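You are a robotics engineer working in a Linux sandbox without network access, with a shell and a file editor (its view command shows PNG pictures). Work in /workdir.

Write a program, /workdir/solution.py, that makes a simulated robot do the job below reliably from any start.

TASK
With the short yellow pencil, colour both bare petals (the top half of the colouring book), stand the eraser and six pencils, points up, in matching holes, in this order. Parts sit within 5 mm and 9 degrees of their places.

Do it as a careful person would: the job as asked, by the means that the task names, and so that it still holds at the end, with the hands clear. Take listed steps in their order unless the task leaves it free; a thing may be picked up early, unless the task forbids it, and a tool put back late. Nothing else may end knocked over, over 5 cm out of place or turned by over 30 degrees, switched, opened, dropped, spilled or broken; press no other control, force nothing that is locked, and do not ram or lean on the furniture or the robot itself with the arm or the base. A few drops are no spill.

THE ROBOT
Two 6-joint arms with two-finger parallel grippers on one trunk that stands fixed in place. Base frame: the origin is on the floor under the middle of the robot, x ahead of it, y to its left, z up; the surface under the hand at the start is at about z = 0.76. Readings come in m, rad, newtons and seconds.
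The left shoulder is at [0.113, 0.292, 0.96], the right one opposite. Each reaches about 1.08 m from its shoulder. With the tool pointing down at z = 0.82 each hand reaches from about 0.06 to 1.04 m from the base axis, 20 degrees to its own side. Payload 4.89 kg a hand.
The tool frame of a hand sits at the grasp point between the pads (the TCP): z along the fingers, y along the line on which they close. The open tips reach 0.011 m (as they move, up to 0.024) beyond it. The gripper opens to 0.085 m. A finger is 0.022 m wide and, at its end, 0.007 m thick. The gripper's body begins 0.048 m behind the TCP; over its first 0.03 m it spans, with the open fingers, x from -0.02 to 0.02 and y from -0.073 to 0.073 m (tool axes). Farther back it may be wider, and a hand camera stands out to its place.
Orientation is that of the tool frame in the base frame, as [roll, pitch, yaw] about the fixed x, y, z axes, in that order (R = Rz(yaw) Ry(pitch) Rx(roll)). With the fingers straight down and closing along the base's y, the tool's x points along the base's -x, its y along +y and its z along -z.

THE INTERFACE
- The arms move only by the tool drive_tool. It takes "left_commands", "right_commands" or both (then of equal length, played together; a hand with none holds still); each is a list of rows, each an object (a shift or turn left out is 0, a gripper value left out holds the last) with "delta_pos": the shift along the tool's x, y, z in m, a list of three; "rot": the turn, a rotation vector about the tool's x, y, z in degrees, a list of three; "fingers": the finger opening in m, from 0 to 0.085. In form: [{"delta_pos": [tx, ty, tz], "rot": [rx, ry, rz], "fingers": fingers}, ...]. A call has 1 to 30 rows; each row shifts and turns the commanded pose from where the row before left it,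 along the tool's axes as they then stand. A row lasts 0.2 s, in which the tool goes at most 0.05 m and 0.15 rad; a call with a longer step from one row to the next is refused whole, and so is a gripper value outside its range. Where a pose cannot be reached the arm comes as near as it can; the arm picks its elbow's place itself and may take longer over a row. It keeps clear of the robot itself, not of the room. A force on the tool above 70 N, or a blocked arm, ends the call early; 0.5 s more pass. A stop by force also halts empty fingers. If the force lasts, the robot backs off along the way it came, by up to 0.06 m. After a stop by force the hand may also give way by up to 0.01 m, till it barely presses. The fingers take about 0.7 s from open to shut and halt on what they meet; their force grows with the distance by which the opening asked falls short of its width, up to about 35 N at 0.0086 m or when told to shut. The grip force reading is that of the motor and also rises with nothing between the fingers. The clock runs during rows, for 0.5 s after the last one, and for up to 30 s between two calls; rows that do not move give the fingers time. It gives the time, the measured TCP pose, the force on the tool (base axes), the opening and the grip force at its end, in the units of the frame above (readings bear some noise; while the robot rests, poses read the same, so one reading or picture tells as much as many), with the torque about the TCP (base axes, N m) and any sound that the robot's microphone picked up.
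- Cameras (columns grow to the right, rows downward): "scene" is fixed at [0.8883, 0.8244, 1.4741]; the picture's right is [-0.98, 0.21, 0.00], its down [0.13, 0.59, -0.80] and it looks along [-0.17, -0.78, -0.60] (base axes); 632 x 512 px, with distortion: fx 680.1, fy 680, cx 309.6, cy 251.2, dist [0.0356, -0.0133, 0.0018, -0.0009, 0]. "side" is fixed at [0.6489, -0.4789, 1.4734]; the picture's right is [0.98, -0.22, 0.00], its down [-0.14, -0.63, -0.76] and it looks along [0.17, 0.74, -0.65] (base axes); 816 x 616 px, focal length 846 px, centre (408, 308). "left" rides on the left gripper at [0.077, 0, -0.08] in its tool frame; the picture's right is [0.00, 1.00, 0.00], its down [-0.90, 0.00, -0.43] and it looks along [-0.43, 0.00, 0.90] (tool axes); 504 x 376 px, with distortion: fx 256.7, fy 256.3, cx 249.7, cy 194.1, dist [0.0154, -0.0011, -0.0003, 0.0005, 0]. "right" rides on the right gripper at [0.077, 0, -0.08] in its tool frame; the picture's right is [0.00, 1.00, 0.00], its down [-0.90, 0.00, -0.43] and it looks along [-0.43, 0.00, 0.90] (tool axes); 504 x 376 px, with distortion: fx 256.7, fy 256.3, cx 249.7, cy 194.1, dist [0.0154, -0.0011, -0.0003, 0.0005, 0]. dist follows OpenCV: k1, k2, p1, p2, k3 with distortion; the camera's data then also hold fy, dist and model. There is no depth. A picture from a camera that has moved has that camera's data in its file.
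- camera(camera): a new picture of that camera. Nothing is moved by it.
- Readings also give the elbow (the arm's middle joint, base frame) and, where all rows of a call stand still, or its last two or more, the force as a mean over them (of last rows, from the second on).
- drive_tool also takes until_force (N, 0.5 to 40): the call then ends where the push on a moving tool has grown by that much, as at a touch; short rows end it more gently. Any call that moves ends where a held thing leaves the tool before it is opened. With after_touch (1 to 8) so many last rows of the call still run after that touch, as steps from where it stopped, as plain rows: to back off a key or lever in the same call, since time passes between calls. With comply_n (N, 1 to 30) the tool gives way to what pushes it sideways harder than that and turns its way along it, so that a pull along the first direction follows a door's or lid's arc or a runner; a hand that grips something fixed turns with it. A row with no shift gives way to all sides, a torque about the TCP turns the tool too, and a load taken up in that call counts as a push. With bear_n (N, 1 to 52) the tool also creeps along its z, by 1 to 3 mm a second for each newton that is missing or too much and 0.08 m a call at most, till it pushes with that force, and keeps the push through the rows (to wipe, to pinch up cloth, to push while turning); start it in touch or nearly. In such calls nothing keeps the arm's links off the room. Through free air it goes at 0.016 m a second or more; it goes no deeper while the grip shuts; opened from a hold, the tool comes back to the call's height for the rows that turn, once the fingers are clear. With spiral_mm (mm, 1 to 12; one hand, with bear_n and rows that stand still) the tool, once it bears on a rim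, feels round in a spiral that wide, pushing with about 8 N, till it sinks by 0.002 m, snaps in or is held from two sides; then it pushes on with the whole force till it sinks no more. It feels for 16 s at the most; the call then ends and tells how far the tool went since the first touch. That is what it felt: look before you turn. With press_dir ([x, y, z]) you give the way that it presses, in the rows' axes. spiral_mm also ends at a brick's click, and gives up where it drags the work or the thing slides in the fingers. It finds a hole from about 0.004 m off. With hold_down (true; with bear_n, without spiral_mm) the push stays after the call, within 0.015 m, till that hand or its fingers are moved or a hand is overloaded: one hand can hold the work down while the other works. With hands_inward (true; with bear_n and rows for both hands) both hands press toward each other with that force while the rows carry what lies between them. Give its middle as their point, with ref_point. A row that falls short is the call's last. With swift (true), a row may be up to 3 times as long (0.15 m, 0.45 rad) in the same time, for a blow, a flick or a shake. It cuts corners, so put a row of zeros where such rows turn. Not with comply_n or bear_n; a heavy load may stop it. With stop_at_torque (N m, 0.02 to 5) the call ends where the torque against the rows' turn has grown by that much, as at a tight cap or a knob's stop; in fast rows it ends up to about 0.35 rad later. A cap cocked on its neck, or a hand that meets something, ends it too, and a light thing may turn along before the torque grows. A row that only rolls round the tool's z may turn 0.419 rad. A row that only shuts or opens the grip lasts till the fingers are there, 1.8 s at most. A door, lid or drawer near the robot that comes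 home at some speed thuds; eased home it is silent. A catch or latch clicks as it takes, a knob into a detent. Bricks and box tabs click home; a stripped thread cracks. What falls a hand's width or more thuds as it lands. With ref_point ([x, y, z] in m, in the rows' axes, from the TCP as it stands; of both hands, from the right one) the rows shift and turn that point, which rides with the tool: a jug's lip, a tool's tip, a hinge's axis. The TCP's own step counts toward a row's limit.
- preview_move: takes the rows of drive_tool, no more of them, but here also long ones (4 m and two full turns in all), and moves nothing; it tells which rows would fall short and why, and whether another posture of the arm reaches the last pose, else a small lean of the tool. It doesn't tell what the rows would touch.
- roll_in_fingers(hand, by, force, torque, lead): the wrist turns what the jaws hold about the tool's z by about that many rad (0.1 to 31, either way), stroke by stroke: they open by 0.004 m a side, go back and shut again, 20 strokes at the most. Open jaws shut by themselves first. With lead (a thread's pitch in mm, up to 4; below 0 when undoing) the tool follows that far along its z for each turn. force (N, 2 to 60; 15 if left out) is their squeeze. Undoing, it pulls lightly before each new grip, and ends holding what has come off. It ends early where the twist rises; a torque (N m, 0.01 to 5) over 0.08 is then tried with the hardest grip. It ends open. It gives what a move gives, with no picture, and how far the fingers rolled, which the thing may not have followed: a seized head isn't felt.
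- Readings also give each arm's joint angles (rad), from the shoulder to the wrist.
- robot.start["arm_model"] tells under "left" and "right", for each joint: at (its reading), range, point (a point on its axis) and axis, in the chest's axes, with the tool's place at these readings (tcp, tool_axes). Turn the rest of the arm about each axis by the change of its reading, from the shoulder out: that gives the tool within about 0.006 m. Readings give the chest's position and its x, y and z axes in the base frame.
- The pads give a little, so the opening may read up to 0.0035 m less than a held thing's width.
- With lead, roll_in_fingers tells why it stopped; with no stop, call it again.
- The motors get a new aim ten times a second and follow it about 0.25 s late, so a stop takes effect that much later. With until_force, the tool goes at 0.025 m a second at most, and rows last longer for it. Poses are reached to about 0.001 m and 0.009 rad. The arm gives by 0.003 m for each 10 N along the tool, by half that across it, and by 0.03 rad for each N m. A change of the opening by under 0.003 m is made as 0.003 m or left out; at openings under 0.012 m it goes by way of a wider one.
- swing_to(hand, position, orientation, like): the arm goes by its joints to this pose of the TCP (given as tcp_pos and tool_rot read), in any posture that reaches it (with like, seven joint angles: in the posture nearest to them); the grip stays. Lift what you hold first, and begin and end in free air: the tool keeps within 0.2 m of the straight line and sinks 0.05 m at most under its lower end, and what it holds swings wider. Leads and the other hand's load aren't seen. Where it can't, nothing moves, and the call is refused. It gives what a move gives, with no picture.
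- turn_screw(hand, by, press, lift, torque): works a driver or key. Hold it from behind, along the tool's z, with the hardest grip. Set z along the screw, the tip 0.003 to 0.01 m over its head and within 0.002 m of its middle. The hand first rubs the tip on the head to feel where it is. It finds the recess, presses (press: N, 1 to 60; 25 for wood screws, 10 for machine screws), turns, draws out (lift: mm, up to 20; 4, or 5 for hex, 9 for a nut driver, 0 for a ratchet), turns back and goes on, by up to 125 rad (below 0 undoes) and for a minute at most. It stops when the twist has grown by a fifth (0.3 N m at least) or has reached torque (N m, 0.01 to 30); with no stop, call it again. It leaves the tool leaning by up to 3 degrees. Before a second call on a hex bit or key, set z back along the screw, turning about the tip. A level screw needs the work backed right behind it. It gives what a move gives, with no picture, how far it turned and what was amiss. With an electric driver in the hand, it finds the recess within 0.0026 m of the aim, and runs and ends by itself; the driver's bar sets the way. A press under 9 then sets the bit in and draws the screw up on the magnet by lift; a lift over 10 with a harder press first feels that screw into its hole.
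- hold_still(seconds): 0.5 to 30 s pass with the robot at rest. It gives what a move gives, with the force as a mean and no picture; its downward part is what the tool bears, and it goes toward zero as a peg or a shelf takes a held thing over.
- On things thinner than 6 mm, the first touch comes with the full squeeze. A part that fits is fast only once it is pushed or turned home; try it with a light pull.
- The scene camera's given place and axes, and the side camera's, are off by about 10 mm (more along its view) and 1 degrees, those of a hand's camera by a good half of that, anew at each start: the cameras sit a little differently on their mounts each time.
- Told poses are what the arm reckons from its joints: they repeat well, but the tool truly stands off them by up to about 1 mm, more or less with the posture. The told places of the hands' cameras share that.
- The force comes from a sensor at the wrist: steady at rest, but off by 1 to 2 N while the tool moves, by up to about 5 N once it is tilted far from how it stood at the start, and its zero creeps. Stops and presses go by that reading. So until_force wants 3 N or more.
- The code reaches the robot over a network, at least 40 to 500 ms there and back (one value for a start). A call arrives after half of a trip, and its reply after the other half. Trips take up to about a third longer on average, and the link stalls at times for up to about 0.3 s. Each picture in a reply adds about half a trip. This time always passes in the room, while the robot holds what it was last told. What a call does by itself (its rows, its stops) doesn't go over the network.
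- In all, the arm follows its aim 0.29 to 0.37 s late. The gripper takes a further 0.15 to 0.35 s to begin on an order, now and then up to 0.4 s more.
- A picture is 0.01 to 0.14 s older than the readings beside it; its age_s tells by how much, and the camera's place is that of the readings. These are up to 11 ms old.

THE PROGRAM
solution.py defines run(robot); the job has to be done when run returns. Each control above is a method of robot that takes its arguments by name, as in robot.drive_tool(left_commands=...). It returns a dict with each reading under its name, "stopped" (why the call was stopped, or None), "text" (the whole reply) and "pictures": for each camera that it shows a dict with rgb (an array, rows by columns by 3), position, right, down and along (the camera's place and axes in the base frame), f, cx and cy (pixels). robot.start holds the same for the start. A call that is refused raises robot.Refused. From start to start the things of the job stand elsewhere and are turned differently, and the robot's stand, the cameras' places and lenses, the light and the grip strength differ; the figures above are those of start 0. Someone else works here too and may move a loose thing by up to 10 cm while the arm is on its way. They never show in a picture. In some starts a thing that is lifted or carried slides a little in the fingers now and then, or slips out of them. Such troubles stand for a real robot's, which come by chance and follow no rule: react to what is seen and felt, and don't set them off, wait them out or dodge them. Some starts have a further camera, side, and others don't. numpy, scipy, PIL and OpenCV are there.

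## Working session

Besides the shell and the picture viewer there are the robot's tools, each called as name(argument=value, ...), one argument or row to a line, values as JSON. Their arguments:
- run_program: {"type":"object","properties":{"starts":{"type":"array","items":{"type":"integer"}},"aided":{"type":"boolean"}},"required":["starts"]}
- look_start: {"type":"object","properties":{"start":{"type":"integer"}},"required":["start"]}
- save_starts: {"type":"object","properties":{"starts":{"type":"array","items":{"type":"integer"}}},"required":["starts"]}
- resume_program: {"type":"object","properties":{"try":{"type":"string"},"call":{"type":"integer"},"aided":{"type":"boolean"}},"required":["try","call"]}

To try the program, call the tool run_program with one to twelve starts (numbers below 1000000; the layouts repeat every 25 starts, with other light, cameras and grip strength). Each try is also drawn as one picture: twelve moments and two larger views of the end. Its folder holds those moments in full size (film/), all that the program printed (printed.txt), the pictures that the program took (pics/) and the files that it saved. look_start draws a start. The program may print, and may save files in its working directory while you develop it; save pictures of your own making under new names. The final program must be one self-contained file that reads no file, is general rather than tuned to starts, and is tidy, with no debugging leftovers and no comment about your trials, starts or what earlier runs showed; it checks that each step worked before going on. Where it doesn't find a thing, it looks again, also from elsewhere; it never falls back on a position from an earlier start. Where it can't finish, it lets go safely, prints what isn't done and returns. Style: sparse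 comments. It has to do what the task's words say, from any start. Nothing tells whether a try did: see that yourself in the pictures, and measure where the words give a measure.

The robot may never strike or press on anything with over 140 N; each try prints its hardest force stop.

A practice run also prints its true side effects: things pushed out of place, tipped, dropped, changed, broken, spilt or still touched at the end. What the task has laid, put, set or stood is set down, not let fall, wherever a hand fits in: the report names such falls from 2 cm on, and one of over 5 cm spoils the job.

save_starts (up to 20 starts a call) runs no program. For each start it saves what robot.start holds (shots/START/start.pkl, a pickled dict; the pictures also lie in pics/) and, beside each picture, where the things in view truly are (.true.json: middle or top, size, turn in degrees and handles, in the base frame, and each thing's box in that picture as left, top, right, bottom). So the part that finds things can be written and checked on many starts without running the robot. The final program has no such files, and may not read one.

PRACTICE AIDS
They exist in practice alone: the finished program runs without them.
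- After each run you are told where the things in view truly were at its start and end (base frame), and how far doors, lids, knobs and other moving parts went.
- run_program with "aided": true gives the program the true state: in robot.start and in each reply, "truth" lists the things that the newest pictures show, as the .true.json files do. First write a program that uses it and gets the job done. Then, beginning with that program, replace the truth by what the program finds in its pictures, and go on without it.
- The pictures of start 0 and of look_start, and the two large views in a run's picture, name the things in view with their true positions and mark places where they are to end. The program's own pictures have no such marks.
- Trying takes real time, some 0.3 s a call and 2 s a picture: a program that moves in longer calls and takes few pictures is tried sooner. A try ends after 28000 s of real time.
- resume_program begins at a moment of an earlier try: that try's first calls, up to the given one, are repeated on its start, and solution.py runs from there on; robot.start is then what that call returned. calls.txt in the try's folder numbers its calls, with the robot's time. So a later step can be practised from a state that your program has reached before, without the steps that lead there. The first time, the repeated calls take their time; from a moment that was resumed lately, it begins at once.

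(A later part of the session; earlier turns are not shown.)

```bash
cd /workdir; cat src/a_head.py src/b_view.py src/c_arm.py
```

```text
"""Colour the two bare petals, then stand the eraser and the six pencils in the holder."""
import re
from collections import namedtuple
from itertools import product

import cv2
import numpy as np
from scipy import ndimage
from scipy.optimize import least_squares, linear_sum_assignment
from scipy.spatial.transform import Rotation

UP = np.array([0.0, 0.0, 1.0])
HANDS = ("left", "right")
TABLE = 0.76


class Trouble(Exception):
    """A step did not work out."""


class Slipped(Trouble):
    """A thing is gone from the fingers."""

    def __init__(self, kind, place):
        super().__init__(f"the {kind.name} slipped from the fingers")
        self.kind, self.place = kind, place


def unit(v):
    v = np.asarray(v, float)
    return v / np.maximum(np.linalg.norm(v, axis=-1, keepdims=True), 1e-12)


def turn(vector):
    return Rotation.from_rotvec(vector).as_matrix()


def heading(angle):
    return np.array([np.cos(angle), np.sin(angle), 0.0])


def bearing(v):
    return np.arctan2(v[1], v[0])


def wrap(angle):
    return (angle + np.pi) % (2 * np.pi) - np.pi


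def attitude(yaw, tilt=0.0, roll=0.0):
    """Tool axes: the fingers lean from straight down by tilt towards yaw, the camera trails."""
    return turn(UP * yaw) @ turn([0, -tilt, 0]) @ np.diag([-1.0, 1.0, -1.0]) @ turn(UP * roll)


def tool_pose(reading, hand):
    axes = Rotation.from_euler("xyz", reading[hand + "_tool_rot"]).as_matrix()
    return np.array(reading[hand + "_tcp_pos"], float), axes


def finger_reach(opening):
    """How far the finger tips stand beyond the TCP."""
    return float(np.interp(opening, [0, 0.02, 0.04, 0.06, 0.085], [0.0245, 0.0243, 0.0228, 0.0193, 0.011]))


def lattice(low, high, pitch=1.0):
    """Points that fill a box."""
    spans = [np.linspace(a, b, min(2 + int((b - a) / pitch), 12)) for a, b in zip(low, high)]
    return np.stack(np.meshgrid(*spans), -1).reshape(-1, 3)


def finger_parts(opening, pitch=1.0):
    """Point sets in the tool frame whose hulls cover both fingers and their links."""
    half, tip = opening / 2, finger_reach(opening)
    knuckle = lattice([-0.016, half, tip - 0.05], [0.016, half + 0.028, tip - 0.045], pitch)
    root = knuckle * [1.25, 0.07 / (half + 0.028), 0] + [0, 0, -0.055]
    parts = [lattice([-0.011, half, tip - 0.04], [0.011, half + 0.007, tip], pitch),
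             lattice([-0.008, half, tip - 0.04], [0.008, half + 0.014, tip - 0.003], pitch),
             lattice([-0.015, half, tip - 0.055], [0.015, half + 0.028, tip - 0.04], pitch),
             np.vstack([knuckle + t * (root - knuckle) for t in np.linspace(0, 1, 4)])]
    return [part * [1, side, 1] for part in parts for side in (1, -1)]


# ---------------------------------------------------------------- cameras

def camera_axes(picture):
    axes = np.array([picture["right"], picture["down"], picture["along"]], float).T
    return Rotation.from_matrix(axes).as_matrix()


class Mount:
    """Where a hand's camera sits in the tool frame: as told, and as measured."""

    def __init__(self, start, hand):
        place, axes = tool_pose(start, hand)
        picture = start["pictures"][hand]
        self.told_place = axes.T @ (np.asarray(picture["position"]) - place)
        self.told_axes = axes.T @ camera_axes(picture)
        self.error = np.zeros(6)
        self.measured = False
        self.gain = np.ones(3, np.float32)

    def pose(self):
        return self.told_place + self.error[:3], turn(self.error[3:]) @ self.told_axes

    def balance(self, views):
        """Set the colour gains so that the desk, which fills most of the pictures, comes out grey."""
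        levels = np.log(np.concatenate([view.rgb[view.free > 0][::17] for view in views]) + 4.0)
        tints = levels - levels.mean(1, keepdims=True)
        desk = np.median(tints, 0)
        for _ in range(3):
            off = np.linalg.norm(tints - desk, axis=1)
            desk = np.median(tints[off <= np.percentile(off, 60)], 0)
        self.gain = np.float32(150 * np.exp(-desk - np.median(levels.mean(1))))


class View:
    """A picture from a hand's camera, with the tool's pose at that moment."""

    def __init__(self, picture, mount, opening):
        self.rgb = np.asarray(picture["rgb"])
        self.mount, self.opening = mount, opening
        self.focal = np.array([picture["f"], picture.get("fy", picture["f"])], float)
        self.centre = np.array([picture["cx"], picture["cy"]], float)
        self.dist = np.asarray(picture.get("dist", np.zeros(5)), float)
        self.tool_axes = camera_axes(picture) @ mount.told_axes.T
        self.tool_place = np.asarray(picture["position"]) - self.tool_axes @ mount.told_place
        self.free = cv2.erode(self.unhidden(), disc(4 if mount.measured else 15))

    def pose(self):
        place, axes = self.mount.pose()
        return self.tool_place + self.tool_axes @ place, self.tool_axes @ axes

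    def from_tool(self, points):
        return self.tool_place + np.asarray(points) @ self.tool_axes.T

    def project(self, points):
        place, axes = self.pose()
        q = (np.asarray(points, float) - place) @ axes
        depth = np.maximum(q[..., 2], 1e-3)
        x, y = np.clip(q[..., 0] / depth, -2, 2), np.clip(q[..., 1] / depth, -2, 2)
        k1, k2, p1, p2, k3 = self.dist
        r = x * x + y * y
        gain = 1 + r * (k1 + r * (k2 + r * k3))
        u = x * gain + 2 * p1 * x * y + p2 * (r + 2 * x * x)
        v = y * gain + p1 * (r + 2 * y * y) + 2 * p2 * x * y
        return np.stack([u, v], -1) * self.focal + self.centre

    def sight(self, pixels):
        """Lines of sight in the camera's own axes."""
        pixels = np.asarray(pixels, float)
        flat = ((pixels - self.centre) / self.focal).reshape(-1, 1, 2)
        flat = cv2.undistortPoints(flat, np.eye(3), self.dist).reshape(pixels.shape)
        return unit(np.concatenate([flat, np.ones(pixels.shape[:-1] + (1,))], -1))

    def rays(self, pixels):
        return self.sight(pixels) @ self.pose()[1].T

    def on_level(self, pixels, z):
        place, rays = self.pose()[0], self.rays(pixels)
        return place + rays * ((z - place[2]) / rays[..., 2:])

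    def unhidden(self):
        """Mask of the pixels that the gripper leaves free."""
        mask = np.full(self.rgb.shape[:2], 255, np.uint8)
        for part in finger_parts(self.opening) + [lattice([-0.02, -0.073, -0.07], [0.02, 0.073, -0.055])]:
            cv2.fillConvexPoly(mask, cv2.convexHull(np.int32(self.project(self.from_tool(part)))), 0)
        return mask

    def sample(self, points, smooth=0.0):
        """Colours at a grid of points in space, and which of them are in sight."""
        pixels = self.project(points).astype(np.float32)
        image = blur(self.rgb, smooth) if smooth else self.rgb.astype(np.float32)
        colours = cv2.remap(image, pixels, None, cv2.INTER_CUBIC, borderMode=cv2.BORDER_REPLICATE)
        return np.maximum(colours, 0) * self.mount.gain, cv2.remap(self.free, pixels, None, cv2.INTER_NEAREST) > 0


class Chart:
    """A level grid of points: rows run along its direction, columns to the left of it."""

    def __init__(self, middle, size, step, yaw=0.0):
        self.step = step
        self.shape = tuple(int(round(s / step)) + 1 for s in size)
        self.axes = np.array([heading(yaw), heading(yaw + np.pi / 2)])
        self.origin = np.asarray(middle, float) - (np.array(self.shape) - 1) * step / 2 @ self.axes
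        self.points = self.place(np.moveaxis(np.indices(self.shape), 0, -1))

    def shift(self, offset):
        self.origin, self.points = self.origin + offset, self.points + offset

    def place(self, cells):
        return self.origin + np.asarray(cells, float) * self.step @ self.axes

    def cell(self, points):
        return (np.asarray(points) - self.origin) @ self.axes.T / self.step

    def read(self, image, points):
        """The image's values under the points."""
        cells = np.moveaxis(self.cell(np.atleast_2d(points)), -1, 0)
        return ndimage.map_coordinates(np.float32(image), cells, order=1, mode="nearest")


def blur(image, sigma):
    return cv2.GaussianBlur(np.asarray(image, np.float32), (0, 0), sigma)


def disc(radius):
    size = 2 * int(round(radius)) + 1
    return cv2.getStructuringElement(cv2.MORPH_ELLIPSE, (size, size))


def depth_inside(mask):
    return cv2.distanceTransform(np.pad(mask.astype(np.uint8), 1), cv2.DIST_L2, 5)[1:-1, 1:-1]


def intersect(places, rays, weights):
    """Nearest points to bundles of lines: places (v, 3), rays (v, n, 3), weights (v, n)."""
    across = (np.eye(3) - rays[..., None] * rays[..., None, :]) * weights[..., None, None]
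    sums = np.einsum("vnij,vj->ni", across, places)
    return np.linalg.solve(across.sum(0) + 1e-9 * np.eye(3), sums[..., None])[..., 0]


def peak_offset(before, top, after):
    bend = before - 2 * top + after
    return 0.5 * (before - after) / bend if bend < 0 else 0.0


def track_texture(views, chart, reach):
    """Pixels (view, point, 2) of the same printed details in all views; nan where not found."""
    half, maps = 12, []
    for view in views:
        colours, seen = view.sample(chart.points)
        grey = np.log(np.maximum(colours[..., 1], 0) + 8)
        seen = cv2.erode(seen.astype(np.uint8), np.ones((2 * half + 1,) * 2, np.uint8), borderValue=0)
        maps.append((blur(grey, 1.2) - blur(grey, 5), seen))
    detail, seen = maps[0]
    corners = cv2.goodFeaturesToTrack(detail, 160, 0.02, 10, mask=seen, blockSize=11)
    if corners is None:
        raise Trouble("nothing to measure the camera by")
    cells = corners[:, 0, ::-1].astype(int)
    pixels = np.full((len(views), len(cells), 2), np.nan)
    for j, (row, col) in enumerate(cells):
        patch = detail[row - half:row + half + 1, col - half:col + half + 1]
        pixels[0, j] = views[0].project(chart.place([row, col]))
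        top, left = max(row - half - reach, 0), max(col - half - reach, 0)
        for i, (other, other_seen) in enumerate(maps[1:], 1):
            window = other[top:row + half + reach + 1, left:col + half + reach + 1]
            score = cv2.matchTemplate(window, patch, cv2.TM_CCOEFF_NORMED)
            r, c = np.unravel_index(score.argmax(), score.shape)
            inside = 0 < r < score.shape[0] - 1 and 0 < c < score.shape[1] - 1
            if inside and score[r, c] > 0.8 and other_seen[top + half + r, left + half + c]:
                fine = [r + peak_offset(*score[r - 1:r + 2, c]), c + peak_offset(*score[r, c - 1:c + 2])]
                pixels[i, j] = views[i].project(chart.place(np.add(fine, [top + half, left + half])))
    return pixels[:, np.isfinite(pixels[..., 0]).sum(0) >= 3]


def measure_mount(views, middle):
    """Fit the camera's place on the hand so that all views agree on the details round middle."""
    mount = views[0].mount
    chart = Chart(middle, (0.3, 0.36), 0.001)
    for reach, scale in ((24, 1.5), (7, 0.4)):
        pixels = track_texture(views, chart, reach)
        found = np.isfinite(pixels[..., 0])
        if pixels.shape[1] < 15:
            raise Trouble("too few details to measure the camera by")
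        sights = np.array([v.sight(np.nan_to_num(p)) for v, p in zip(views, pixels)])
        weights = found.astype(float)

        def misses(error):
            mount.error = error
            poses = [v.pose() for v in views]
            places = np.array([p for p, _ in poses])
            rays = np.array([s @ axes.T for s, (_, axes) in zip(sights, poses)])
            points = intersect(places, rays, weights)
            return np.cross(unit(points - places[:, None]), rays) * views[0].focal[0], points

        def residuals(error):
            return np.r_[(misses(error)[0] * np.sqrt(weights)[..., None])[found].ravel(), error / 0.02]

        for _ in range(4):
            error = least_squares(residuals, mount.error, x_scale=0.01).x
            miss, points = misses(error)
            miss = np.linalg.norm(miss, axis=-1)
            weights = found / (1 + (miss / scale) ** 2) ** 2 + 1e-6 * found
    mount.measured = True
    return float(np.median(miss[found])), points[(weights > 0.3).sum(0) >= 3]


# ---------------------------------------------------------------- arms

UPPER_ARM, FOREARM, WRIST_OFFSET, WRIST_LINK, HAND_LENGTH = 0.425, 0.392, 0.1334, 0.1, 0.242
WIDE = 0.085
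CRUISE = TABLE + 0.14


def lean_and_spin(axes):
    """Split tool axes into a turn about a level axis and a yaw."""
    sine = np.cross(-UP, axes[:, 2])
    lean = unit(sine) * np.arctan2(np.linalg.norm(sine), -axes[2, 2])
    return lean, bearing(-(turn(-lean) @ axes)[:, 0])


def angle_between(axes, other):
    return float(np.linalg.norm(Rotation.from_matrix(axes.T @ other).as_rotvec()))


class Arm:
    """One arm with its gripper and camera; keeps track of the pose that it was told."""

    def __init__(self, robot, hand):
        self.robot, self.hand, self.reading = robot, hand, robot.start
        model = robot.start["arm_model"][hand]
        self.side = 1 if hand == "left" else -1
        self.base = np.add(robot.start["chest position"], model["point"][0])
        self.limits = np.delete(model["range"], 2, 0)
        self.mount = Mount(robot.start, hand)
        self.place, self.axes = self.pose()
        self.load = self.page = None

    def pose(self):
        return tool_pose(self.reading, self.hand)

    def width(self):
        return self.reading[self.hand + "_width"]

    def force(self):
        return np.array(self.reading[self.hand + "_contact_force"], float)

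    def joints(self, place, axes):
        """Joint angles for a pose, elbow up; None where the arm is too short."""
        wrist = place - HAND_LENGTH * axes[:, 2] - self.base
        swing = bearing(wrist) + self.side * np.arcsin(min(WRIST_OFFSET / np.hypot(*wrist[:2]), 1))
        ahead, across = heading(swing), heading(swing + np.pi / 2)
        link = unit(np.cross(axes[:, 2], across))
        out, up = (wrist - WRIST_LINK * link) @ ahead, wrist[2] - WRIST_LINK * link[2]
        cosine = (out ** 2 + up ** 2 - UPPER_ARM ** 2 - FOREARM ** 2) / (2 * UPPER_ARM * FOREARM)
        if abs(cosine) > 1:
            return None
        elbow = np.arccos(cosine)
        shoulder = np.arctan2(out, up) - np.arctan2(FOREARM * np.sin(elbow), UPPER_ARM + FOREARM * cosine)
        pitch = shoulder + elbow - np.arctan2(-link[2], link @ ahead)
        bend = np.arccos(-self.side * axes[:, 2] @ across)
        roll = np.arctan2(-axes[:, 1] @ link, -axes[:, 0] @ link)
        return np.array([-self.side * swing, shoulder, elbow, pitch, bend, self.side * roll])

    def reaches(self, place, axes, slack=1.0):
        """Whether the pose lies well inside the joints' ranges."""
        joints = self.joints(place, axes)
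        low = self.limits[:, 0] + slack * np.array([0.1, 0.1, 0.25, 0.1, 0.1, 0.08])
        high = self.limits[:, 1] - slack * np.array([0.1, 0.1, 0.15, 0.1, 0.1, 0.08])
        return joints is not None and bool(np.all((joints > low) & (joints < high)))

    def gets_down_to(self, place, axes, slack=1.0):
        return self.reaches(place, axes, slack) and self.reaches(np.r_[place[:2], CRUISE], axes, slack)

    def way(self, start, goal, step=0.045):
        """Poses along a straight line, turning the way round that the last joint allows."""
        ends = [self.joints(*start), self.joints(*goal)]
        if ends[0] is None or ends[1] is None:
            raise Trouble("out of reach")
        (lean0, spin0), (lean1, spin1) = lean_and_spin(start[1]), lean_and_spin(goal[1])
        rough = self.side * (ends[1] - ends[0]) @ [-1, 0, 0, 0, 0, 1]
        spin = rough + wrap(spin1 - spin0 - rough)
        count = max(np.linalg.norm(goal[0] - start[0]) / step, (np.linalg.norm(lean1 - lean0) + abs(spin)) / 0.145)
        count = max(int(np.ceil(count - 1e-6)), 1)
        return [(start[0] + t * (goal[0] - start[0]), turn(lean0 + t * (lean1 - lean0)) @ attitude(spin0 + t * spin))
                for t in np.arange(1, count + 1) / count]

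    def send(self, rows, **options):
        self.reading = self.robot.drive_tool(**{self.hand + "_commands": rows}, **options)
        stopped = self.reading["stopped"] or ""
        if "now the measured" in stopped:
            self.place, self.axes = self.pose()
        if self.load and ("left the tool" in stopped or self.width() < 0.0045):
            kind, self.load = self.load.kind, None
            self.place, self.axes = self.pose()
            raise Slipped(kind, self.place)
        return stopped

    def follow(self, poses, opening=None):
        """Drive through the poses."""
        for first in range(0, len(poses), 30):
            rows = []
            for place, axes in poses[first:first + 30]:
                rows.append({"delta_pos": (self.axes.T @ (place - self.place)).tolist(),
                             "rot": Rotation.from_matrix(self.axes.T @ axes).as_rotvec(degrees=True).tolist()})
                self.place, self.axes = place, axes
            if opening and not self.load:
                rows[0]["fingers"] = float(opening)
            stopped = self.send(rows)
            place, axes = self.pose()
            if stopped or np.linalg.norm(place - self.place) > 0.006 or angle_between(axes, self.axes) > 0.04:
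                self.place, self.axes = place, axes
                raise Trouble(stopped or "the arm fell short")
            self.place = place + np.clip(self.place - place, -0.0013, 0.0013)
            drift = Rotation.from_matrix(self.axes @ axes.T).as_rotvec()
            self.axes = turn(np.clip(drift, -0.005, 0.005)) @ axes

    def move(self, *goals, opening=None, step=0.045):
        """Go in straight lines through the goals, each a place and axes."""
        poses = [(self.place, self.axes)]
        for place, axes in goals:
            poses += self.way(poses[-1], (np.asarray(place, float), axes), step)
        self.follow(poses[1:], opening)

    def shift(self, offset, step=0.045):
        self.move((self.place + offset, self.axes), step=step)

    def clear_height(self, axes):
        """The TCP's height at which the hand and its load pass over the things on the desk."""
        return CRUISE + (max(-(axes @ self.load.butt)[2] - 0.025, 0) if self.load else 0)

    def rise(self):
        height = self.clear_height(self.axes)
        if self.place[2] < height - 0.005:
            self.move((np.r_[self.place[:2], height], self.axes))

    def travel(self, place, axes, opening=None):
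        """Rise, cross over and come down to the pose."""
        self.rise()
        height = self.clear_height(axes)
        above = [(np.r_[place[:2], height], axes)] if place[2] < height else []
        self.move(*above, (place, axes), opening=opening)

    def park(self):
        self.travel(np.array([0.43, self.side * 0.53, 1.0]), attitude(0))

    def feel(self, offset, force, step):
        """Go straight on till something is touched, and rest lightly against it; False if nothing was."""
        count, line = max(int(np.ceil(np.linalg.norm(offset) / step - 1e-6)), 1), unit(offset)
        for first in range(0, count, 30):
            rows = [self.row(offset / count)] * min(count - first, 30)
            self.place = self.place + offset * len(rows) / count
            stopped = self.send(rows, until_force=force)
            touch = re.search(r"row (\d+).*on the row's line", stopped)
            lag = (self.place - self.pose()[0]) @ line
            if stopped and not touch:
                raise Trouble(stopped)
            if touch or lag > 0.003:
                # only a stop within the rows takes the push back by itself
                if not touch or int(touch[1]) > len(rows):
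                    self.send([self.row(-line * min(lag, 0.04))])
                self.place = self.place - line * lag
                return True
        return False

    def lower(self, distance, force=3.5, step=0.0015):
        return self.feel(-UP * distance, force, step)

    def row(self, offset):
        return {"delta_pos": (self.axes.T @ offset).tolist()}

    def bear_down(self, force):
        """Press straight down and keep pressing."""
        self.send([{}] * 5, bear_n=force, hold_down=True, press_dir=(self.axes.T @ -UP).tolist())
        self.place, self.axes = self.pose()

    def ease_off(self):
        for _ in range(2):
            self.send([self.row(UP * 0.01)] * 2)
        self.place, self.axes = self.pose()

    def grip(self, opening):
        self.send([{"fingers": float(opening)}])
        return self.width()

    def release(self, opening):
        self.load = None
        self.grip(opening)

    def carried(self, point):
        """Where a point of the tool frame is now."""
        place, axes = self.pose()
        return place + axes @ point

    def look(self):
        picture = self.robot.camera(camera=self.hand)["pictures"][self.hand]
        return View(picture, self.mount, self.width())

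    def outward(self, point):
        return bearing(np.asarray(point) - self.base)

    def look_at(self, target, distance, yaw=0.0, tilt=0.0, roll=0.0):
        """Take a picture of a point, leaning further out where the reach needs it."""
        eye, camera = self.mount.pose()
        for extra in np.arange(0, 0.7, 0.07):
            axes = attitude(yaw, tilt + extra, roll)
            place = target - axes @ (eye + camera[:, 2] * distance)
            place[2] = max(place[2], CRUISE - 0.01)
            if self.reaches(place, axes):
                self.travel(place, axes, WIDE)
                return self.look()
        return None
```

```bash
cd /workdir; cat src/i_job.py
```

```text
# ---------------------------------------------------------------- the job

Grasp = namedtuple("Grasp", "offset spin tilt")
Load = namedtuple("Load", "kind butt axis")

SLANT = np.radians(45)
GRASPS = [Grasp(offset, spin, np.radians(tilt)) for offset in (0, -0.01, 0.01, -0.02, 0.02, -0.03)
          for spin in (0, np.pi) for tilt in (0, -20, 20, -35, 35)]
DRAWING_GRASP = Grasp(YELLOW.length / 2 - 0.03, np.pi, 0.0)
WORN_POINT = np.array([-0.0015, 0.0, 0.001])  # a rounded lead touches short of its axis' end

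# distance, and yaw, tilt and roll in degrees, of the views round the book
ORBIT = ((0.26, 0, 0, 0), (0.26, 25, 20, -50), (0.26, 0, 25, -105), (0.25, 0, 30, 0), (0.26, -25, 20, 50),
         (0.26, 0, 25, 105))
# aims of the views over the desk, from the book
SWEEP = {"right": ((-0.08, 0.08), (-0.21, 0.03), (-0.21, -0.13), (-0.06, -0.08)),
         "left": ((-0.07, 0.08), (0.03, 0.15), (0.05, 0.24), (0.03, 0.33), (-0.08, 0.2), (-0.09, 0.34),
                  (-0.1, 0.48), (-0.22, 0.56), (-0.23, 0.42), (-0.23, 0.28), (-0.22, 0.14))}


def gap_for(kind):
    """The opening with which the fingers go down beside a thing."""
    return kind.width + 0.008


def head_grasp(kind):
    """The slanting grasp from which a thing can be turned upright."""
    return Grasp(kind.length / 2 - (0.013 if kind is ERASER else 0.026), 0.0, -SLANT)


def grasp_pose(kind, thing, grasp):
    """The tool's pose with the lowest edge of the pads on the ground beside the thing."""
    axes = attitude(thing.yaw + grasp.spin, grasp.tilt)
    point = thing.place + heading(thing.yaw) * grasp.offset - UP * kind.thickness / 2
    return point - axes @ [0.011 * np.sign(grasp.tilt), 0, finger_reach(gap_for(kind))], axes


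def lying_at(kind, spot, yaw):
    return Sighting(spot + UP * kind.thickness / 2, yaw)


def laying_pose(load, thing):
    """The tool's pose that makes its load lie like that."""
    kind, butt, axis = load
    axes = attitude(thing.yaw + np.pi * (axis[0] > 0), np.arctan(axis[2] / -axis[0]))
    return thing.place - axes @ (butt + axis * kind.length / 2), axes


def hand_points(opening):
    body = lattice([-0.022, -0.073, -0.09], [0.022, 0.073, -0.055], 0.008)
    camera = lattice([0.064, -0.025, -0.118], [0.105, 0.025, -0.079], 0.008)
    return np.vstack(finger_parts(opening, 0.005) + [body, camera])


class Job:
    def __init__(self, robot):
        self.robot = robot
        self.left, self.right = self.arms = [Arm(robot, hand) for hand in HANDS]
        self.holder = Holder()
        self.book = self.desk = self.stage = self.colouring = None
        self.coloured, self.stood = False, []
        self.last_seen, self.failed, self.searches = {}, [], 0

    def succeeds(self, step, *args):
        try:
            step(*args)
            return True
        except (Trouble, self.robot.Refused) as trouble:
            print(f"{step.__name__}: {trouble}")
            if isinstance(trouble, Slipped):
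                self.last_seen[trouble.kind] = np.r_[trouble.place[:2], TABLE]
            return False

    def attempt(self, tries, step, *args):
        for _ in range(tries):
            if self.succeeds(step, *args):
                return True
            self.clear_hands()
        return False

    def clear_hands(self):
        """Bring the hands up and put down whatever they hold."""
        for step in (Arm.rise, self.unload):
            for arm in self.arms:
                any(self.succeeds(step, arm) for _ in range(3))

    def use(self, arm):
        """Take the other arm out of this one's way."""
        other = self.right if arm is self.left else self.left
        if other.side * other.place[1] < 0.5 or other.place[2] < 0.98:
            other.park()
        return arm

    # looking

    def find_book(self):
        chart = Chart([0.75, 0, TABLE], (0.9, 1.2), 0.003)

        def views():
            for arm in (self.right, self.left):
                yield View(self.robot.start["pictures"][arm.hand], arm.mount, WIDE)
            for arm, y in ((self.right, -0.15), (self.right, -0.4), (self.left, 0.15)):
                self.use(arm).travel(np.array([0.55, y, 1.06]), attitude(0), WIDE)
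                yield arm.look()

        for view in views():
            view.mount.balance([view])
            cover = cover_patch(*view.sample(chart.points), chart.step)
            if cover.any():
                return chart.points[cover].mean(0)
        raise Trouble("the book is not in sight")

    def sweep(self, arm):
        """Views over the desk, from other places with each search."""
        nudge = np.array([-0.03 * (self.searches % 2), -0.03 * (self.searches % 3), 0])
        aims = [self.book + [x, y, 0] + nudge for x, y in SWEEP[arm.hand]]
        return [view for aim in aims if (view := self.use(arm).look_at(aim, 0.3, np.radians(-10)))]

    def survey(self):
        """Measure both cameras on the book's print, then map the desk and find everything."""
        self.book = self.find_book()
        views = []
        for arm in (self.right, self.left):
            own = []
            for distance, *angles in ORBIT:
                yaw, tilt, roll = np.radians(angles) * [-arm.side, 1, -arm.side]
                view = self.use(arm).look_at(self.book, distance, arm.outward(self.book) + yaw, tilt, roll)
                own += [view] if view else []
                if view and not views and len(own) == 1:
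                    chart = Chart(self.book, (0.4, 0.4), 0.003)
                    cover = cover_patch(*view.sample(chart.points), chart.step)
                    self.book = chart.points[cover].mean(0) if cover.any() else self.book
            own += self.sweep(arm)
            arm.mount.balance(own)
            miss, details = measure_mount(own, self.book)
            if miss > 0.6:
                raise Trouble("the camera's pictures do not agree")
            arm.page = float(np.median(details[:, 2]))
            views += own
        self.searches += 1
        middle = self.book + [-0.08, 0.23, 0]
        self.holder.locate(views, middle, Desk.SIZE)
        views += self.measure_holder()
        self.desk = Desk(views, middle, (self.left.page + self.right.page) / 2)
        self.desk.build(self.holder.pose[:3], self.holder.pose[3], Holder.SIZE, self.holder.pose[2])
        self.take_stock(views, [ERASER] + sorted(PENCILS, key=lambda kind: kind.tint == "grey"))
        self.colouring = Colouring(self.right, self.find_flower(views))

    def measure_holder(self):
        holder, views = self.holder, []
        for distance, yaw, tilt in ((0.19, 10, 8), (0.18, -30, 10), (0.17, -5, 30)):
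            view = self.use(self.left).look_at(holder.pose[:3], distance, holder.facing() + np.radians(yaw),
                                               np.radians(tilt))
            views += [view] if view else []
        if holder.refine(views) < 0.3:
            raise Trouble("the holder's holes are unclear")
        holder.order, holder.lost = holder.order or holder.read_order(views), False
        return views

    def find_holder_again(self):
        holder = self.holder
        self.searches += 1
        holder.locate(self.sweep(self.left), holder.pose[:3], (0.4, 0.4))
        self.measure_holder()
        self.desk.build(holder.pose[:3], holder.pose[3], Holder.SIZE, holder.pose[2])
        for kind in self.stood:
            self.map_standing(kind)

    def map_standing(self, kind):
        top = self.holder.pose[2] - Holder.DEPTH + kind.length
        self.desk.build(self.holder.mouth(kind), self.holder.facing(), (kind.width + 0.002, kind.thickness + 0.002), top)

    def take_stock(self, views, kinds):
        chart = Chart(self.desk.chart.points.mean((0, 1)) + UP * 0.0045, Desk.SIZE, 0.00125)
        colours, count = mosaic(views, chart)
        return all([self.desk.spot(kind, colours, count > 0, chart, 0.18) for kind in kinds])

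    def find_flower(self, views):
        chart = Chart([*self.book[:2], self.right.page], (0.26, 0.26), 0.001)
        colours, count = mosaic(views, chart)
        yellow = ramp(yellowness(colours), 0.2, 0.5) * (count > 0) * (self.desk.covered(chart.points, None, 0.005) == 0)
        yellow = blur(yellow, 8)
        if yellow.max() < 0.25:
            raise Trouble("the flower is not in sight")
        return chart.place(np.unravel_index(yellow.argmax(), yellow.shape))

    def sight(self, kind, view, near):
        """Look for a lying thing in one picture, at the height that it turns out to have."""
        for size in (0.3, 0.14):
            chart = Chart([*near[:2], self.desk.floor(near) + kind.thickness / 2], (size, size), size / 400 + 0.0002)
            if view is None or not self.desk.spot(kind, *view.sample(chart.points), chart):
                self.desk.lying.pop(kind, None)
                return False
            near = self.desk.lying[kind].place
        return True

    def locate(self, kind):
        """Where a thing lies; if that is not known, look round its last place, then over the whole desk."""
        near = self.last_seen.pop(kind, None)
        if kind not in self.desk.lying and near is not None:
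            arm = self.use(self.left if self.left.reaches(near + UP * 0.14, attitude(0)) else self.right)
            self.sight(kind, arm.look_at(near, 0.27, arm.outward(near)), near)
        if kind not in self.desk.lying:
            self.searches += 1
            if not self.take_stock(self.sweep(self.left) + self.sweep(self.right), [kind]):
                raise Trouble(f"the {kind.name} is not in sight")
        self.last_seen[kind] = self.desk.lying[kind].place
        return self.desk.lying[kind]

    # moving lying things

    def failures(self, arm, kind):
        """The grasps that have failed on the thing where it now lies."""
        return [grasp for hand, place, grasp in self.failed
                if hand is arm and np.linalg.norm(place - self.desk.lying[kind].place) < 0.01]

    def best_grasp(self, arm, kind, grasps):
        """The reachable grasp with the most room round the hand, or None."""
        thing, obstacles, points = self.desk.lying[kind], self.desk.obstacles(kind), hand_points(gap_for(kind))
        costs = {}
        for grasp in grasps:
            place, axes = grasp_pose(kind, thing, grasp)
            if -kind.length / 2 + 0.01 < grasp.offset < kind.length / 2 - 0.012 and arm.gets_down_to(place, axes):
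                wrist = place - HAND_LENGTH * axes[:, 2]
                rearward = (wrist - self.holder.pose[:3]) @ heading(self.holder.facing())
                costs[grasp] = (self.desk.crowding(obstacles, place + points @ axes.T)
                                + 40 * abs(grasp.offset) + 2.5 * abs(grasp.tilt) + 8 * ramp(rearward, -0.12, 0.0)
                                + 0.15 * abs(wrap(thing.yaw + grasp.spin - arm.outward(place)))
                                + sum(2.5 + 3 * (grasp == other) for other in self.failures(arm, kind)
                                      if other.offset == grasp.offset))
        return min(costs, key=costs.get, default=None)

    def pick(self, arm, kind, grasps, hover=CRUISE):
        """Look at a lying thing from above, feel down beside it and take it."""
        if arm.load:
            raise Trouble("the hand is not free")
        for _ in range(4):
            expected, grasp = self.locate(kind), self.best_grasp(arm, kind, grasps)
            if grasp is None:
                raise Trouble(f"no way to take the {kind.name}")
            place, axes = grasp_pose(kind, expected, grasp)
            self.use(arm).travel(np.r_[place[:2], hover], axes, WIDE)
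            if not self.sight(kind, arm.look(), expected.place):
                raise Trouble(f"the {kind.name} was not there")
            thing = self.locate(kind)
            if np.linalg.norm(thing.place - expected.place) < 0.008 and abs(wrap(thing.yaw - expected.yaw)) < 0.2:
                break
        else:
            raise Trouble(f"the {kind.name} does not keep its place")

        place, axes = grasp_pose(kind, thing, grasp)
        arm.move((np.r_[place[:2], hover], axes), opening=gap_for(kind))
        self.failed.append((arm, thing.place, grasp))
        touched = arm.lower(hover - place[2] - 0.03, step=0.005) or arm.lower(0.04, step=0.0017)
        if not touched or arm.place[2] - place[2] > 0.0055:
            self.desk.shun(thing.place)
            raise Trouble(f"no room beside the {kind.name}")
        lift = 0.0012 * (kind is ERASER)
        if lift:
            arm.shift(UP * lift)
        width = arm.grip(0)
        del self.desk.lying[kind]
        if not kind.width - 0.004 < width < kind.width + 0.002:
            arm.grip(gap_for(kind))
            if kind is ERASER and abs(width - kind.thickness) < 0.003:
                self.tip_over(arm)
            self.desk.shun(thing.place)
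            raise Trouble(f"missed the {kind.name}")
        butt = axes.T @ (thing.place - heading(thing.yaw) * kind.length / 2 - place - UP * lift)
        arm.load = Load(kind, butt * [1, 0, 1], axes.T @ heading(thing.yaw))
        arm.shift(UP * 0.012, step=0.006)
        self.failed.pop()

    def free_up(self, kind):
        """Where a thing lies, after a nudge if grasps keep failing on it."""
        self.locate(kind)
        misses = sum(len(self.failures(arm, kind)) for arm in self.arms)
        if misses >= 2 + 2 * len(self.failures(None, kind)):
            self.nudge(kind)
        return self.locate(kind)

    def nudge(self, kind):
        """Push askew on one end of a hemmed-in thing with the shut fingers, which swings that end clear."""
        thing, obstacles, points = self.locate(kind), self.desk.obstacles(kind), hand_points(0)
        options = []
        for arm, end, side, spin, tilt in product(self.arms, (1, -1), (1, -1), (1, -1), (0, 0.3, 0.5)):
            along, across = end * heading(thing.yaw), side * heading(thing.yaw + np.pi / 2)
            axes = attitude(thing.yaw + spin * np.pi / 2, tilt)
            tip = thing.place + along * (kind.length / 2 + 0.02) + UP * (0.002 - kind.thickness / 2)
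            start = tip - axes @ [0.011 * (tilt > 0), 0, finger_reach(0)]
            pushes = -along * 0.012, across * 0.022 - along * 0.024
            stops = start, start + sum(pushes), start + sum(pushes) + across * 0.02
            if all(arm.gets_down_to(place, axes) for place in stops):
                cost = sum(self.desk.crowding(obstacles, place + points @ axes.T) for place in stops)
                cost += 2 * tilt + end + 8 * self.failures(None, kind).count((end, side))
                options.append((cost, arm, (end, side), start, axes, pushes))
        if not options:
            raise Trouble(f"the {kind.name} is out of reach")
        _, arm, choice, start, axes, pushes = min(options, key=lambda option: option[0])
        self.failed.append((None, thing.place, choice))
        self.use(arm).travel(np.r_[start[:2], CRUISE], axes)
        arm.grip(0)
        if arm.lower(CRUISE - start[2] - 0.03, step=0.005) or arm.lower(0.03, step=0.0017):
            raise Trouble(f"no room at the end of the {kind.name}")
        del self.desk.lying[kind]
        any(arm.feel(push, 5, 0.002) for push in pushes)
        arm.shift(unit(pushes[0]) * -0.003)

    @staticmethod
    def tip_over(arm):
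        """Ease the eraser, which lies on its edge between the open fingers, onto its face."""
        arm.shift(UP * 0.015)
        arm.shift(arm.axes[:, 1] * 0.028, step=0.002)

    def lay(self, arm, thing):
        """Set the held thing down flat, by touch."""
        kind, (place, axes) = arm.load.kind, laying_pose(arm.load, thing)
        self.use(arm).travel(place + UP * 0.025, axes)
        if not arm.lower(0.035, step=0.002):
            raise Trouble("the desk was not felt")
        if arm.place[2] > place[2] + 0.005:
            arm.lower(arm.place[2] - place[2] + 0.002, force=10)
        self.desk.lying[kind] = thing
        arm.release(gap_for(kind))
        arm.shift(UP * 0.03, step=0.015)

    def pass_on(self, arm, taker, grasp):
        """Lay the held thing on a bare spot from which the taker can grasp it."""
        kind, now = arm.load.kind, bearing(arm.axes @ arm.load.axis)
        for spot in self.desk.bare_spots(arm.place):
            for turned in (0, 1, -1, 2, -2, 3):
                thing = lying_at(kind, spot, now + turned)
                if taker.gets_down_to(*grasp_pose(kind, thing, grasp), 2) and arm.gets_down_to(*laying_pose(arm.load, thing), 2):
                    return self.lay(arm, thing)
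        raise Trouble("no bare spot within reach")

    def unload(self, arm):
        if arm.load and arm is self.left and arm.gets_down_to(*laying_pose(arm.load, self.staged(arm.load.kind))):
            self.lay(arm, self.staged(arm.load.kind))
        elif arm.load:
            self.pass_on(arm, self.left, GRASPS[0])

    # colouring

    def hold_book(self):
        """Press on the cover with two spread finger tips, clear of the loose things and of the flower."""
        arm, desk, flower = self.left, self.desk, self.colouring.middle
        obstacles, points = desk.obstacles(None), hand_points(0.06)
        margin = depth_inside(desk.book) * desk.chart.step
        options = []
        for point in desk.chart.points[::5, ::5][margin[::5, ::5] > 0.02]:
            if point[1] < flower[1] + 0.085:
                continue
            for askew in (-0.2, 0.2, -0.6):
                axes = attitude(arm.outward(point) + askew, np.radians(22))
                place = np.r_[point[:2], arm.page] - axes @ [0.011, 0, finger_reach(0.06)]
                tips = point + np.outer([0.034, -0.034], axes[:, 1])
                if desk.chart.read(margin, tips).min() > 0.008 and arm.reaches(place, axes):
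                    crowding = desk.crowding(obstacles, place + UP * 0.002 + points @ axes.T)
                    options.append((crowding + 20 * abs(point[1] - flower[1] - 0.11) + 10 * abs(point[0] - flower[0] + 0.08)
                                    + abs(askew + 0.2), place, axes))
        for _, place, axes in sorted(options, key=lambda option: option[0])[::4][:4]:
            arm.travel(np.r_[place[:2], CRUISE], axes, 0.06)
            touched = arm.lower(CRUISE - place[2] - 0.015, step=0.005) or arm.lower(0.025, force=5, step=0.002)
            if touched and arm.place[2] < place[2] + 0.004:
                return arm.bear_down(15)
        raise Trouble("no place to hold the book")

    def suits_drawing(self):
        """Whether the yellow pencil lies flat and free for the grip that drawing needs."""
        thing = self.locate(YELLOW)
        place, axes = grasp_pose(YELLOW, thing, DRAWING_GRASP)
        ends = [self.desk.floor(thing.place + way * heading(thing.yaw) * YELLOW.length / 2) for way in (1, -1)]
        crowding = self.desk.crowding(self.desk.obstacles(YELLOW), place + hand_points(gap_for(YELLOW)) @ axes.T)
        return (ends[0] == ends[1] and crowding < 1 and self.right.gets_down_to(place, axes, 1.5)
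                and DRAWING_GRASP not in self.failures(self.right, YELLOW))

    def colour(self):
        arm = self.right
        self.free_up(YELLOW)
        if not self.suits_drawing():
            helper = self.left if self.best_grasp(self.left, YELLOW, GRASPS) else arm
            self.pick(helper, YELLOW, GRASPS)
            self.pass_on(helper, arm, DRAWING_GRASP)
        self.pick(arm, YELLOW, [DRAWING_GRASP])
        tip = arm.load.butt + arm.load.axis * YELLOW.length + WORN_POINT
        arm.travel(self.colouring.middle + [-0.02, -0.03, 0.14], attitude(self.colouring.yaw, Colouring.LEAN))
        self.hold_book()
        try:
            self.colouring.fill(tip)
            self.coloured = True
        finally:
            self.left.ease_off()

    # standing things in the holder

    def staged(self, kind, spot=None):
        """How a thing is to lie for being turned upright."""
        if spot is None:
            spot = self.stage = self.choose_stage(kind)
        return lying_at(kind, spot, self.left.outward(spot) + np.radians(45 if kind is ERASER else -10))

    def choose_stage(self, held):
        """A bare spot with reach and room for all the turns of the hand."""
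        arm, obstacles = self.left, self.desk.obstacles(held)

        def suits(spot, kind):
            thing = self.staged(kind, spot)
            place, axes = grasp_pose(kind, thing, head_grasp(kind))
            turns = (axes, attitude(thing.yaw, SLANT), attitude(arm.outward(spot) - SLANT, SLANT),
                     attitude(thing.yaw + np.pi, 0.6), attitude(thing.yaw + np.pi, -0.6))
            return (all(arm.gets_down_to(place, other, 1.3) for other in turns)
                    and self.desk.crowding(obstacles, place + hand_points(WIDE) @ axes.T + UP * 0.005) == 0)

        for spot in self.desk.bare_spots(self.holder.pose[:3], held):
            if suits(spot, ERASER) and suits(spot, YELLOW):
                return spot
        raise Trouble("no bare spot to work on")

    def upend(self, kind, yaw):
        """Take a thing by its head end, stand it on the desk and take it anew with a firm grip."""
        arm = self.left
        self.pick(arm, kind, [head_grasp(kind)], TABLE + 0.09)
        by_corners, butt = arm.width() > 0.0074, arm.load.butt
        arm.shift(UP * 0.04)
        axes = attitude(yaw, SLANT)
        arm.move((self.stage + UP * 0.04 - axes @ butt, axes))
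        self.check_load(arm, arm.look())
        arm.shift(-UP * 0.025, step=0.015)
        if not arm.lower(0.025, force=3, step=0.001):
            raise Trouble(f"the {kind.name} did not meet the desk")
        foot = arm.carried(butt)
        foot[2] = np.clip(foot[2], TABLE - 0.001, TABLE + 0.001)
        arm.release(gap_for(kind) + 0.003)
        if kind is ERASER:
            arm.shift(-heading(yaw) * 0.04 + UP * 0.03)
            axes = attitude(yaw - np.pi / 2, np.radians(40))
            place = foot + UP * 0.056 - axes @ [0, 0, 0.014]
            arm.move((arm.place + UP * 0.04, axes), (place - axes[:, 2] * 0.04, axes), opening=0.03)
            arm.move((place, axes))
        else:
            axes = attitude(yaw - np.radians(30) * by_corners, SLANT)
            place = foot + UP * (kind.length - 0.024) - axes @ [-0.0053, 0, 0.0188]
            arm.move((place, axes), step=0.003)
        if not kind.thickness - 0.004 < arm.grip(0) < kind.thickness + 0.002:
            arm.grip(gap_for(kind) + 0.003)
            arm.shift(-heading(bearing(axes[:, 2])) * 0.03)
            raise Trouble(f"the {kind.name} did not stay upright")
        arm.load = Load(kind, axes.T @ (foot - arm.pose()[0]) * [1, 0, 1], axes.T @ UP)

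    @staticmethod
    def check_load(arm, view):
        """Make sure that the held thing's free end is in its place; in doubt, look from higher up."""
        kind, butt, axis = arm.load
        depth = kind.width if arm.width() < kind.thickness else kind.thickness

        def astray(view):
            seen, offset = silhouette(view, kind, view.from_tool(butt), view.tool_axes @ axis, depth)
            return seen > 0.25 and abs(offset - 0.002 * (kind is ERASER)) > 0.004

        if astray(view):
            arm.shift(UP * 0.03)
            if astray(arm.look()):
                raise Trouble(f"the {kind.name} has shifted in the fingers")
            arm.shift(-UP * 0.03)

    def feel_in(self, kind):
        """Touch the holder here and there, wherever the hole is likeliest, till the held thing sinks into it."""
        arm, holder, butt = self.left, self.holder, self.left.load.butt
        yaw, tilt = (holder.facing(), np.radians(40)) if kind is ERASER else (holder.facing(np.radians(35)), SLANT)
        touches, stray = [], np.zeros(3)

        def over(offset, height):
            axes = attitude(yaw + 0.01 * np.sin(2.4 * len(touches)), tilt)
            return holder.mouth(kind) + offset * [1, 1, 0] + UP * height - axes @ butt, axes

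        def felt():
            return arm.carried(butt) - holder.mouth(kind)

        arm.travel(*over(stray, 0.035))
        while len(touches) < 24:
            aim = likeliest_hole(touches)
            if len(touches) % 8 == 0:
                if touches:
                    arm.move(over(aim, 0.035))
                view = arm.look()
                if not holder.track(view):
                    raise Trouble("the holder is not where it was")
                self.check_load(arm, view)
                arm.move(over(aim - stray, 0.01), step=0.015)
            else:
                arm.move(over(aim - stray, max(touches[-1][2], -0.001) + 0.003))
            arm.lower(0.045, step=0.0013)
            if felt()[2] > -0.022 and not arm.lower(0.02, force=9, step=0.0008):
                arm.lower(0.018, force=5, step=0.001)
            if -Holder.DEPTH - 0.007 < felt()[2] < -0.017:
                return
            touches.append(felt())
            stray += 0.5 * (touches[-1] - aim)
            arm.shift(UP * (max(-felt()[2], 0) + 0.003), step=0.01)
            if not -0.017 < touches[-1][2] < 0.007:
                break
        raise Trouble(f"the {kind.name} did not go into its hole")

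    def insert(self, kind):
        arm, holder = self.left, self.holder
        self.feel_in(kind)
        self.last_seen[kind] = holder.mouth(kind) * [1, 1, 0] + UP * TABLE
        arm.release(0.022 if kind is ERASER else 0.012)
        back = -arm.axes[:, 2] * 0.05 if kind is ERASER else UP * 0.005 - heading(bearing(arm.axes[:, 2])) * 0.03
        arm.shift(back, step=0.015)
        if silhouette(arm.look(), kind, holder.mouth(kind), UP)[0] < 0.1:
            raise Trouble(f"the {kind.name} does not stand in its hole")
        self.stood.append(kind)
        self.map_standing(kind)

    def stow(self, kind):
        arm = self.left
        if self.holder.lost:
            self.find_holder_again()
        thing, staged = self.free_up(kind), self.staged(kind)
        if np.linalg.norm(thing.place - staged.place) > 0.02 or abs(wrap(thing.yaw - staged.yaw)) > 0.25:
            if not self.best_grasp(arm, kind, GRASPS):
                self.pick(self.right, kind, GRASPS)
                self.unload(self.right)
            self.pick(arm, kind, GRASPS)
            self.lay(arm, staged)
        self.upend(kind, staged.yaw)
        self.insert(kind)

    def review(self):
        """Look along the whole row and strike off what does not stand in it."""
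        holder = self.holder
        view = self.use(self.left).look_at(holder.pose[:3], 0.2, holder.facing(), np.radians(25))
        if view and holder.track(view):
            self.stood = [kind for kind in self.stood if silhouette(view, kind, holder.mouth(kind), UP)[0] > 0.1]

    def run(self):
        if self.attempt(3, self.survey):
            for _ in range(12):
                if not self.coloured:
                    self.succeeds(self.colour)
                    self.clear_hands()
            for tries in (12, 4):
                for kind in self.holder.order:
                    if kind not in self.stood:
                        self.attempt(tries, self.stow, kind)
                self.attempt(1, self.review)
                if len(self.stood) == len(self.holder.order):
                    break
        for arm in self.arms:
            self.attempt(2, arm.park)
        missing = [] if self.coloured else ["colouring the petals"]
        missing += [f"standing the {kind.name}" for kind in [ERASER] + PENCILS if kind not in self.stood]
        print("Not done: " + ", ".join(missing) if missing else "Done.")


def run(robot):
    Job(robot).run()
```

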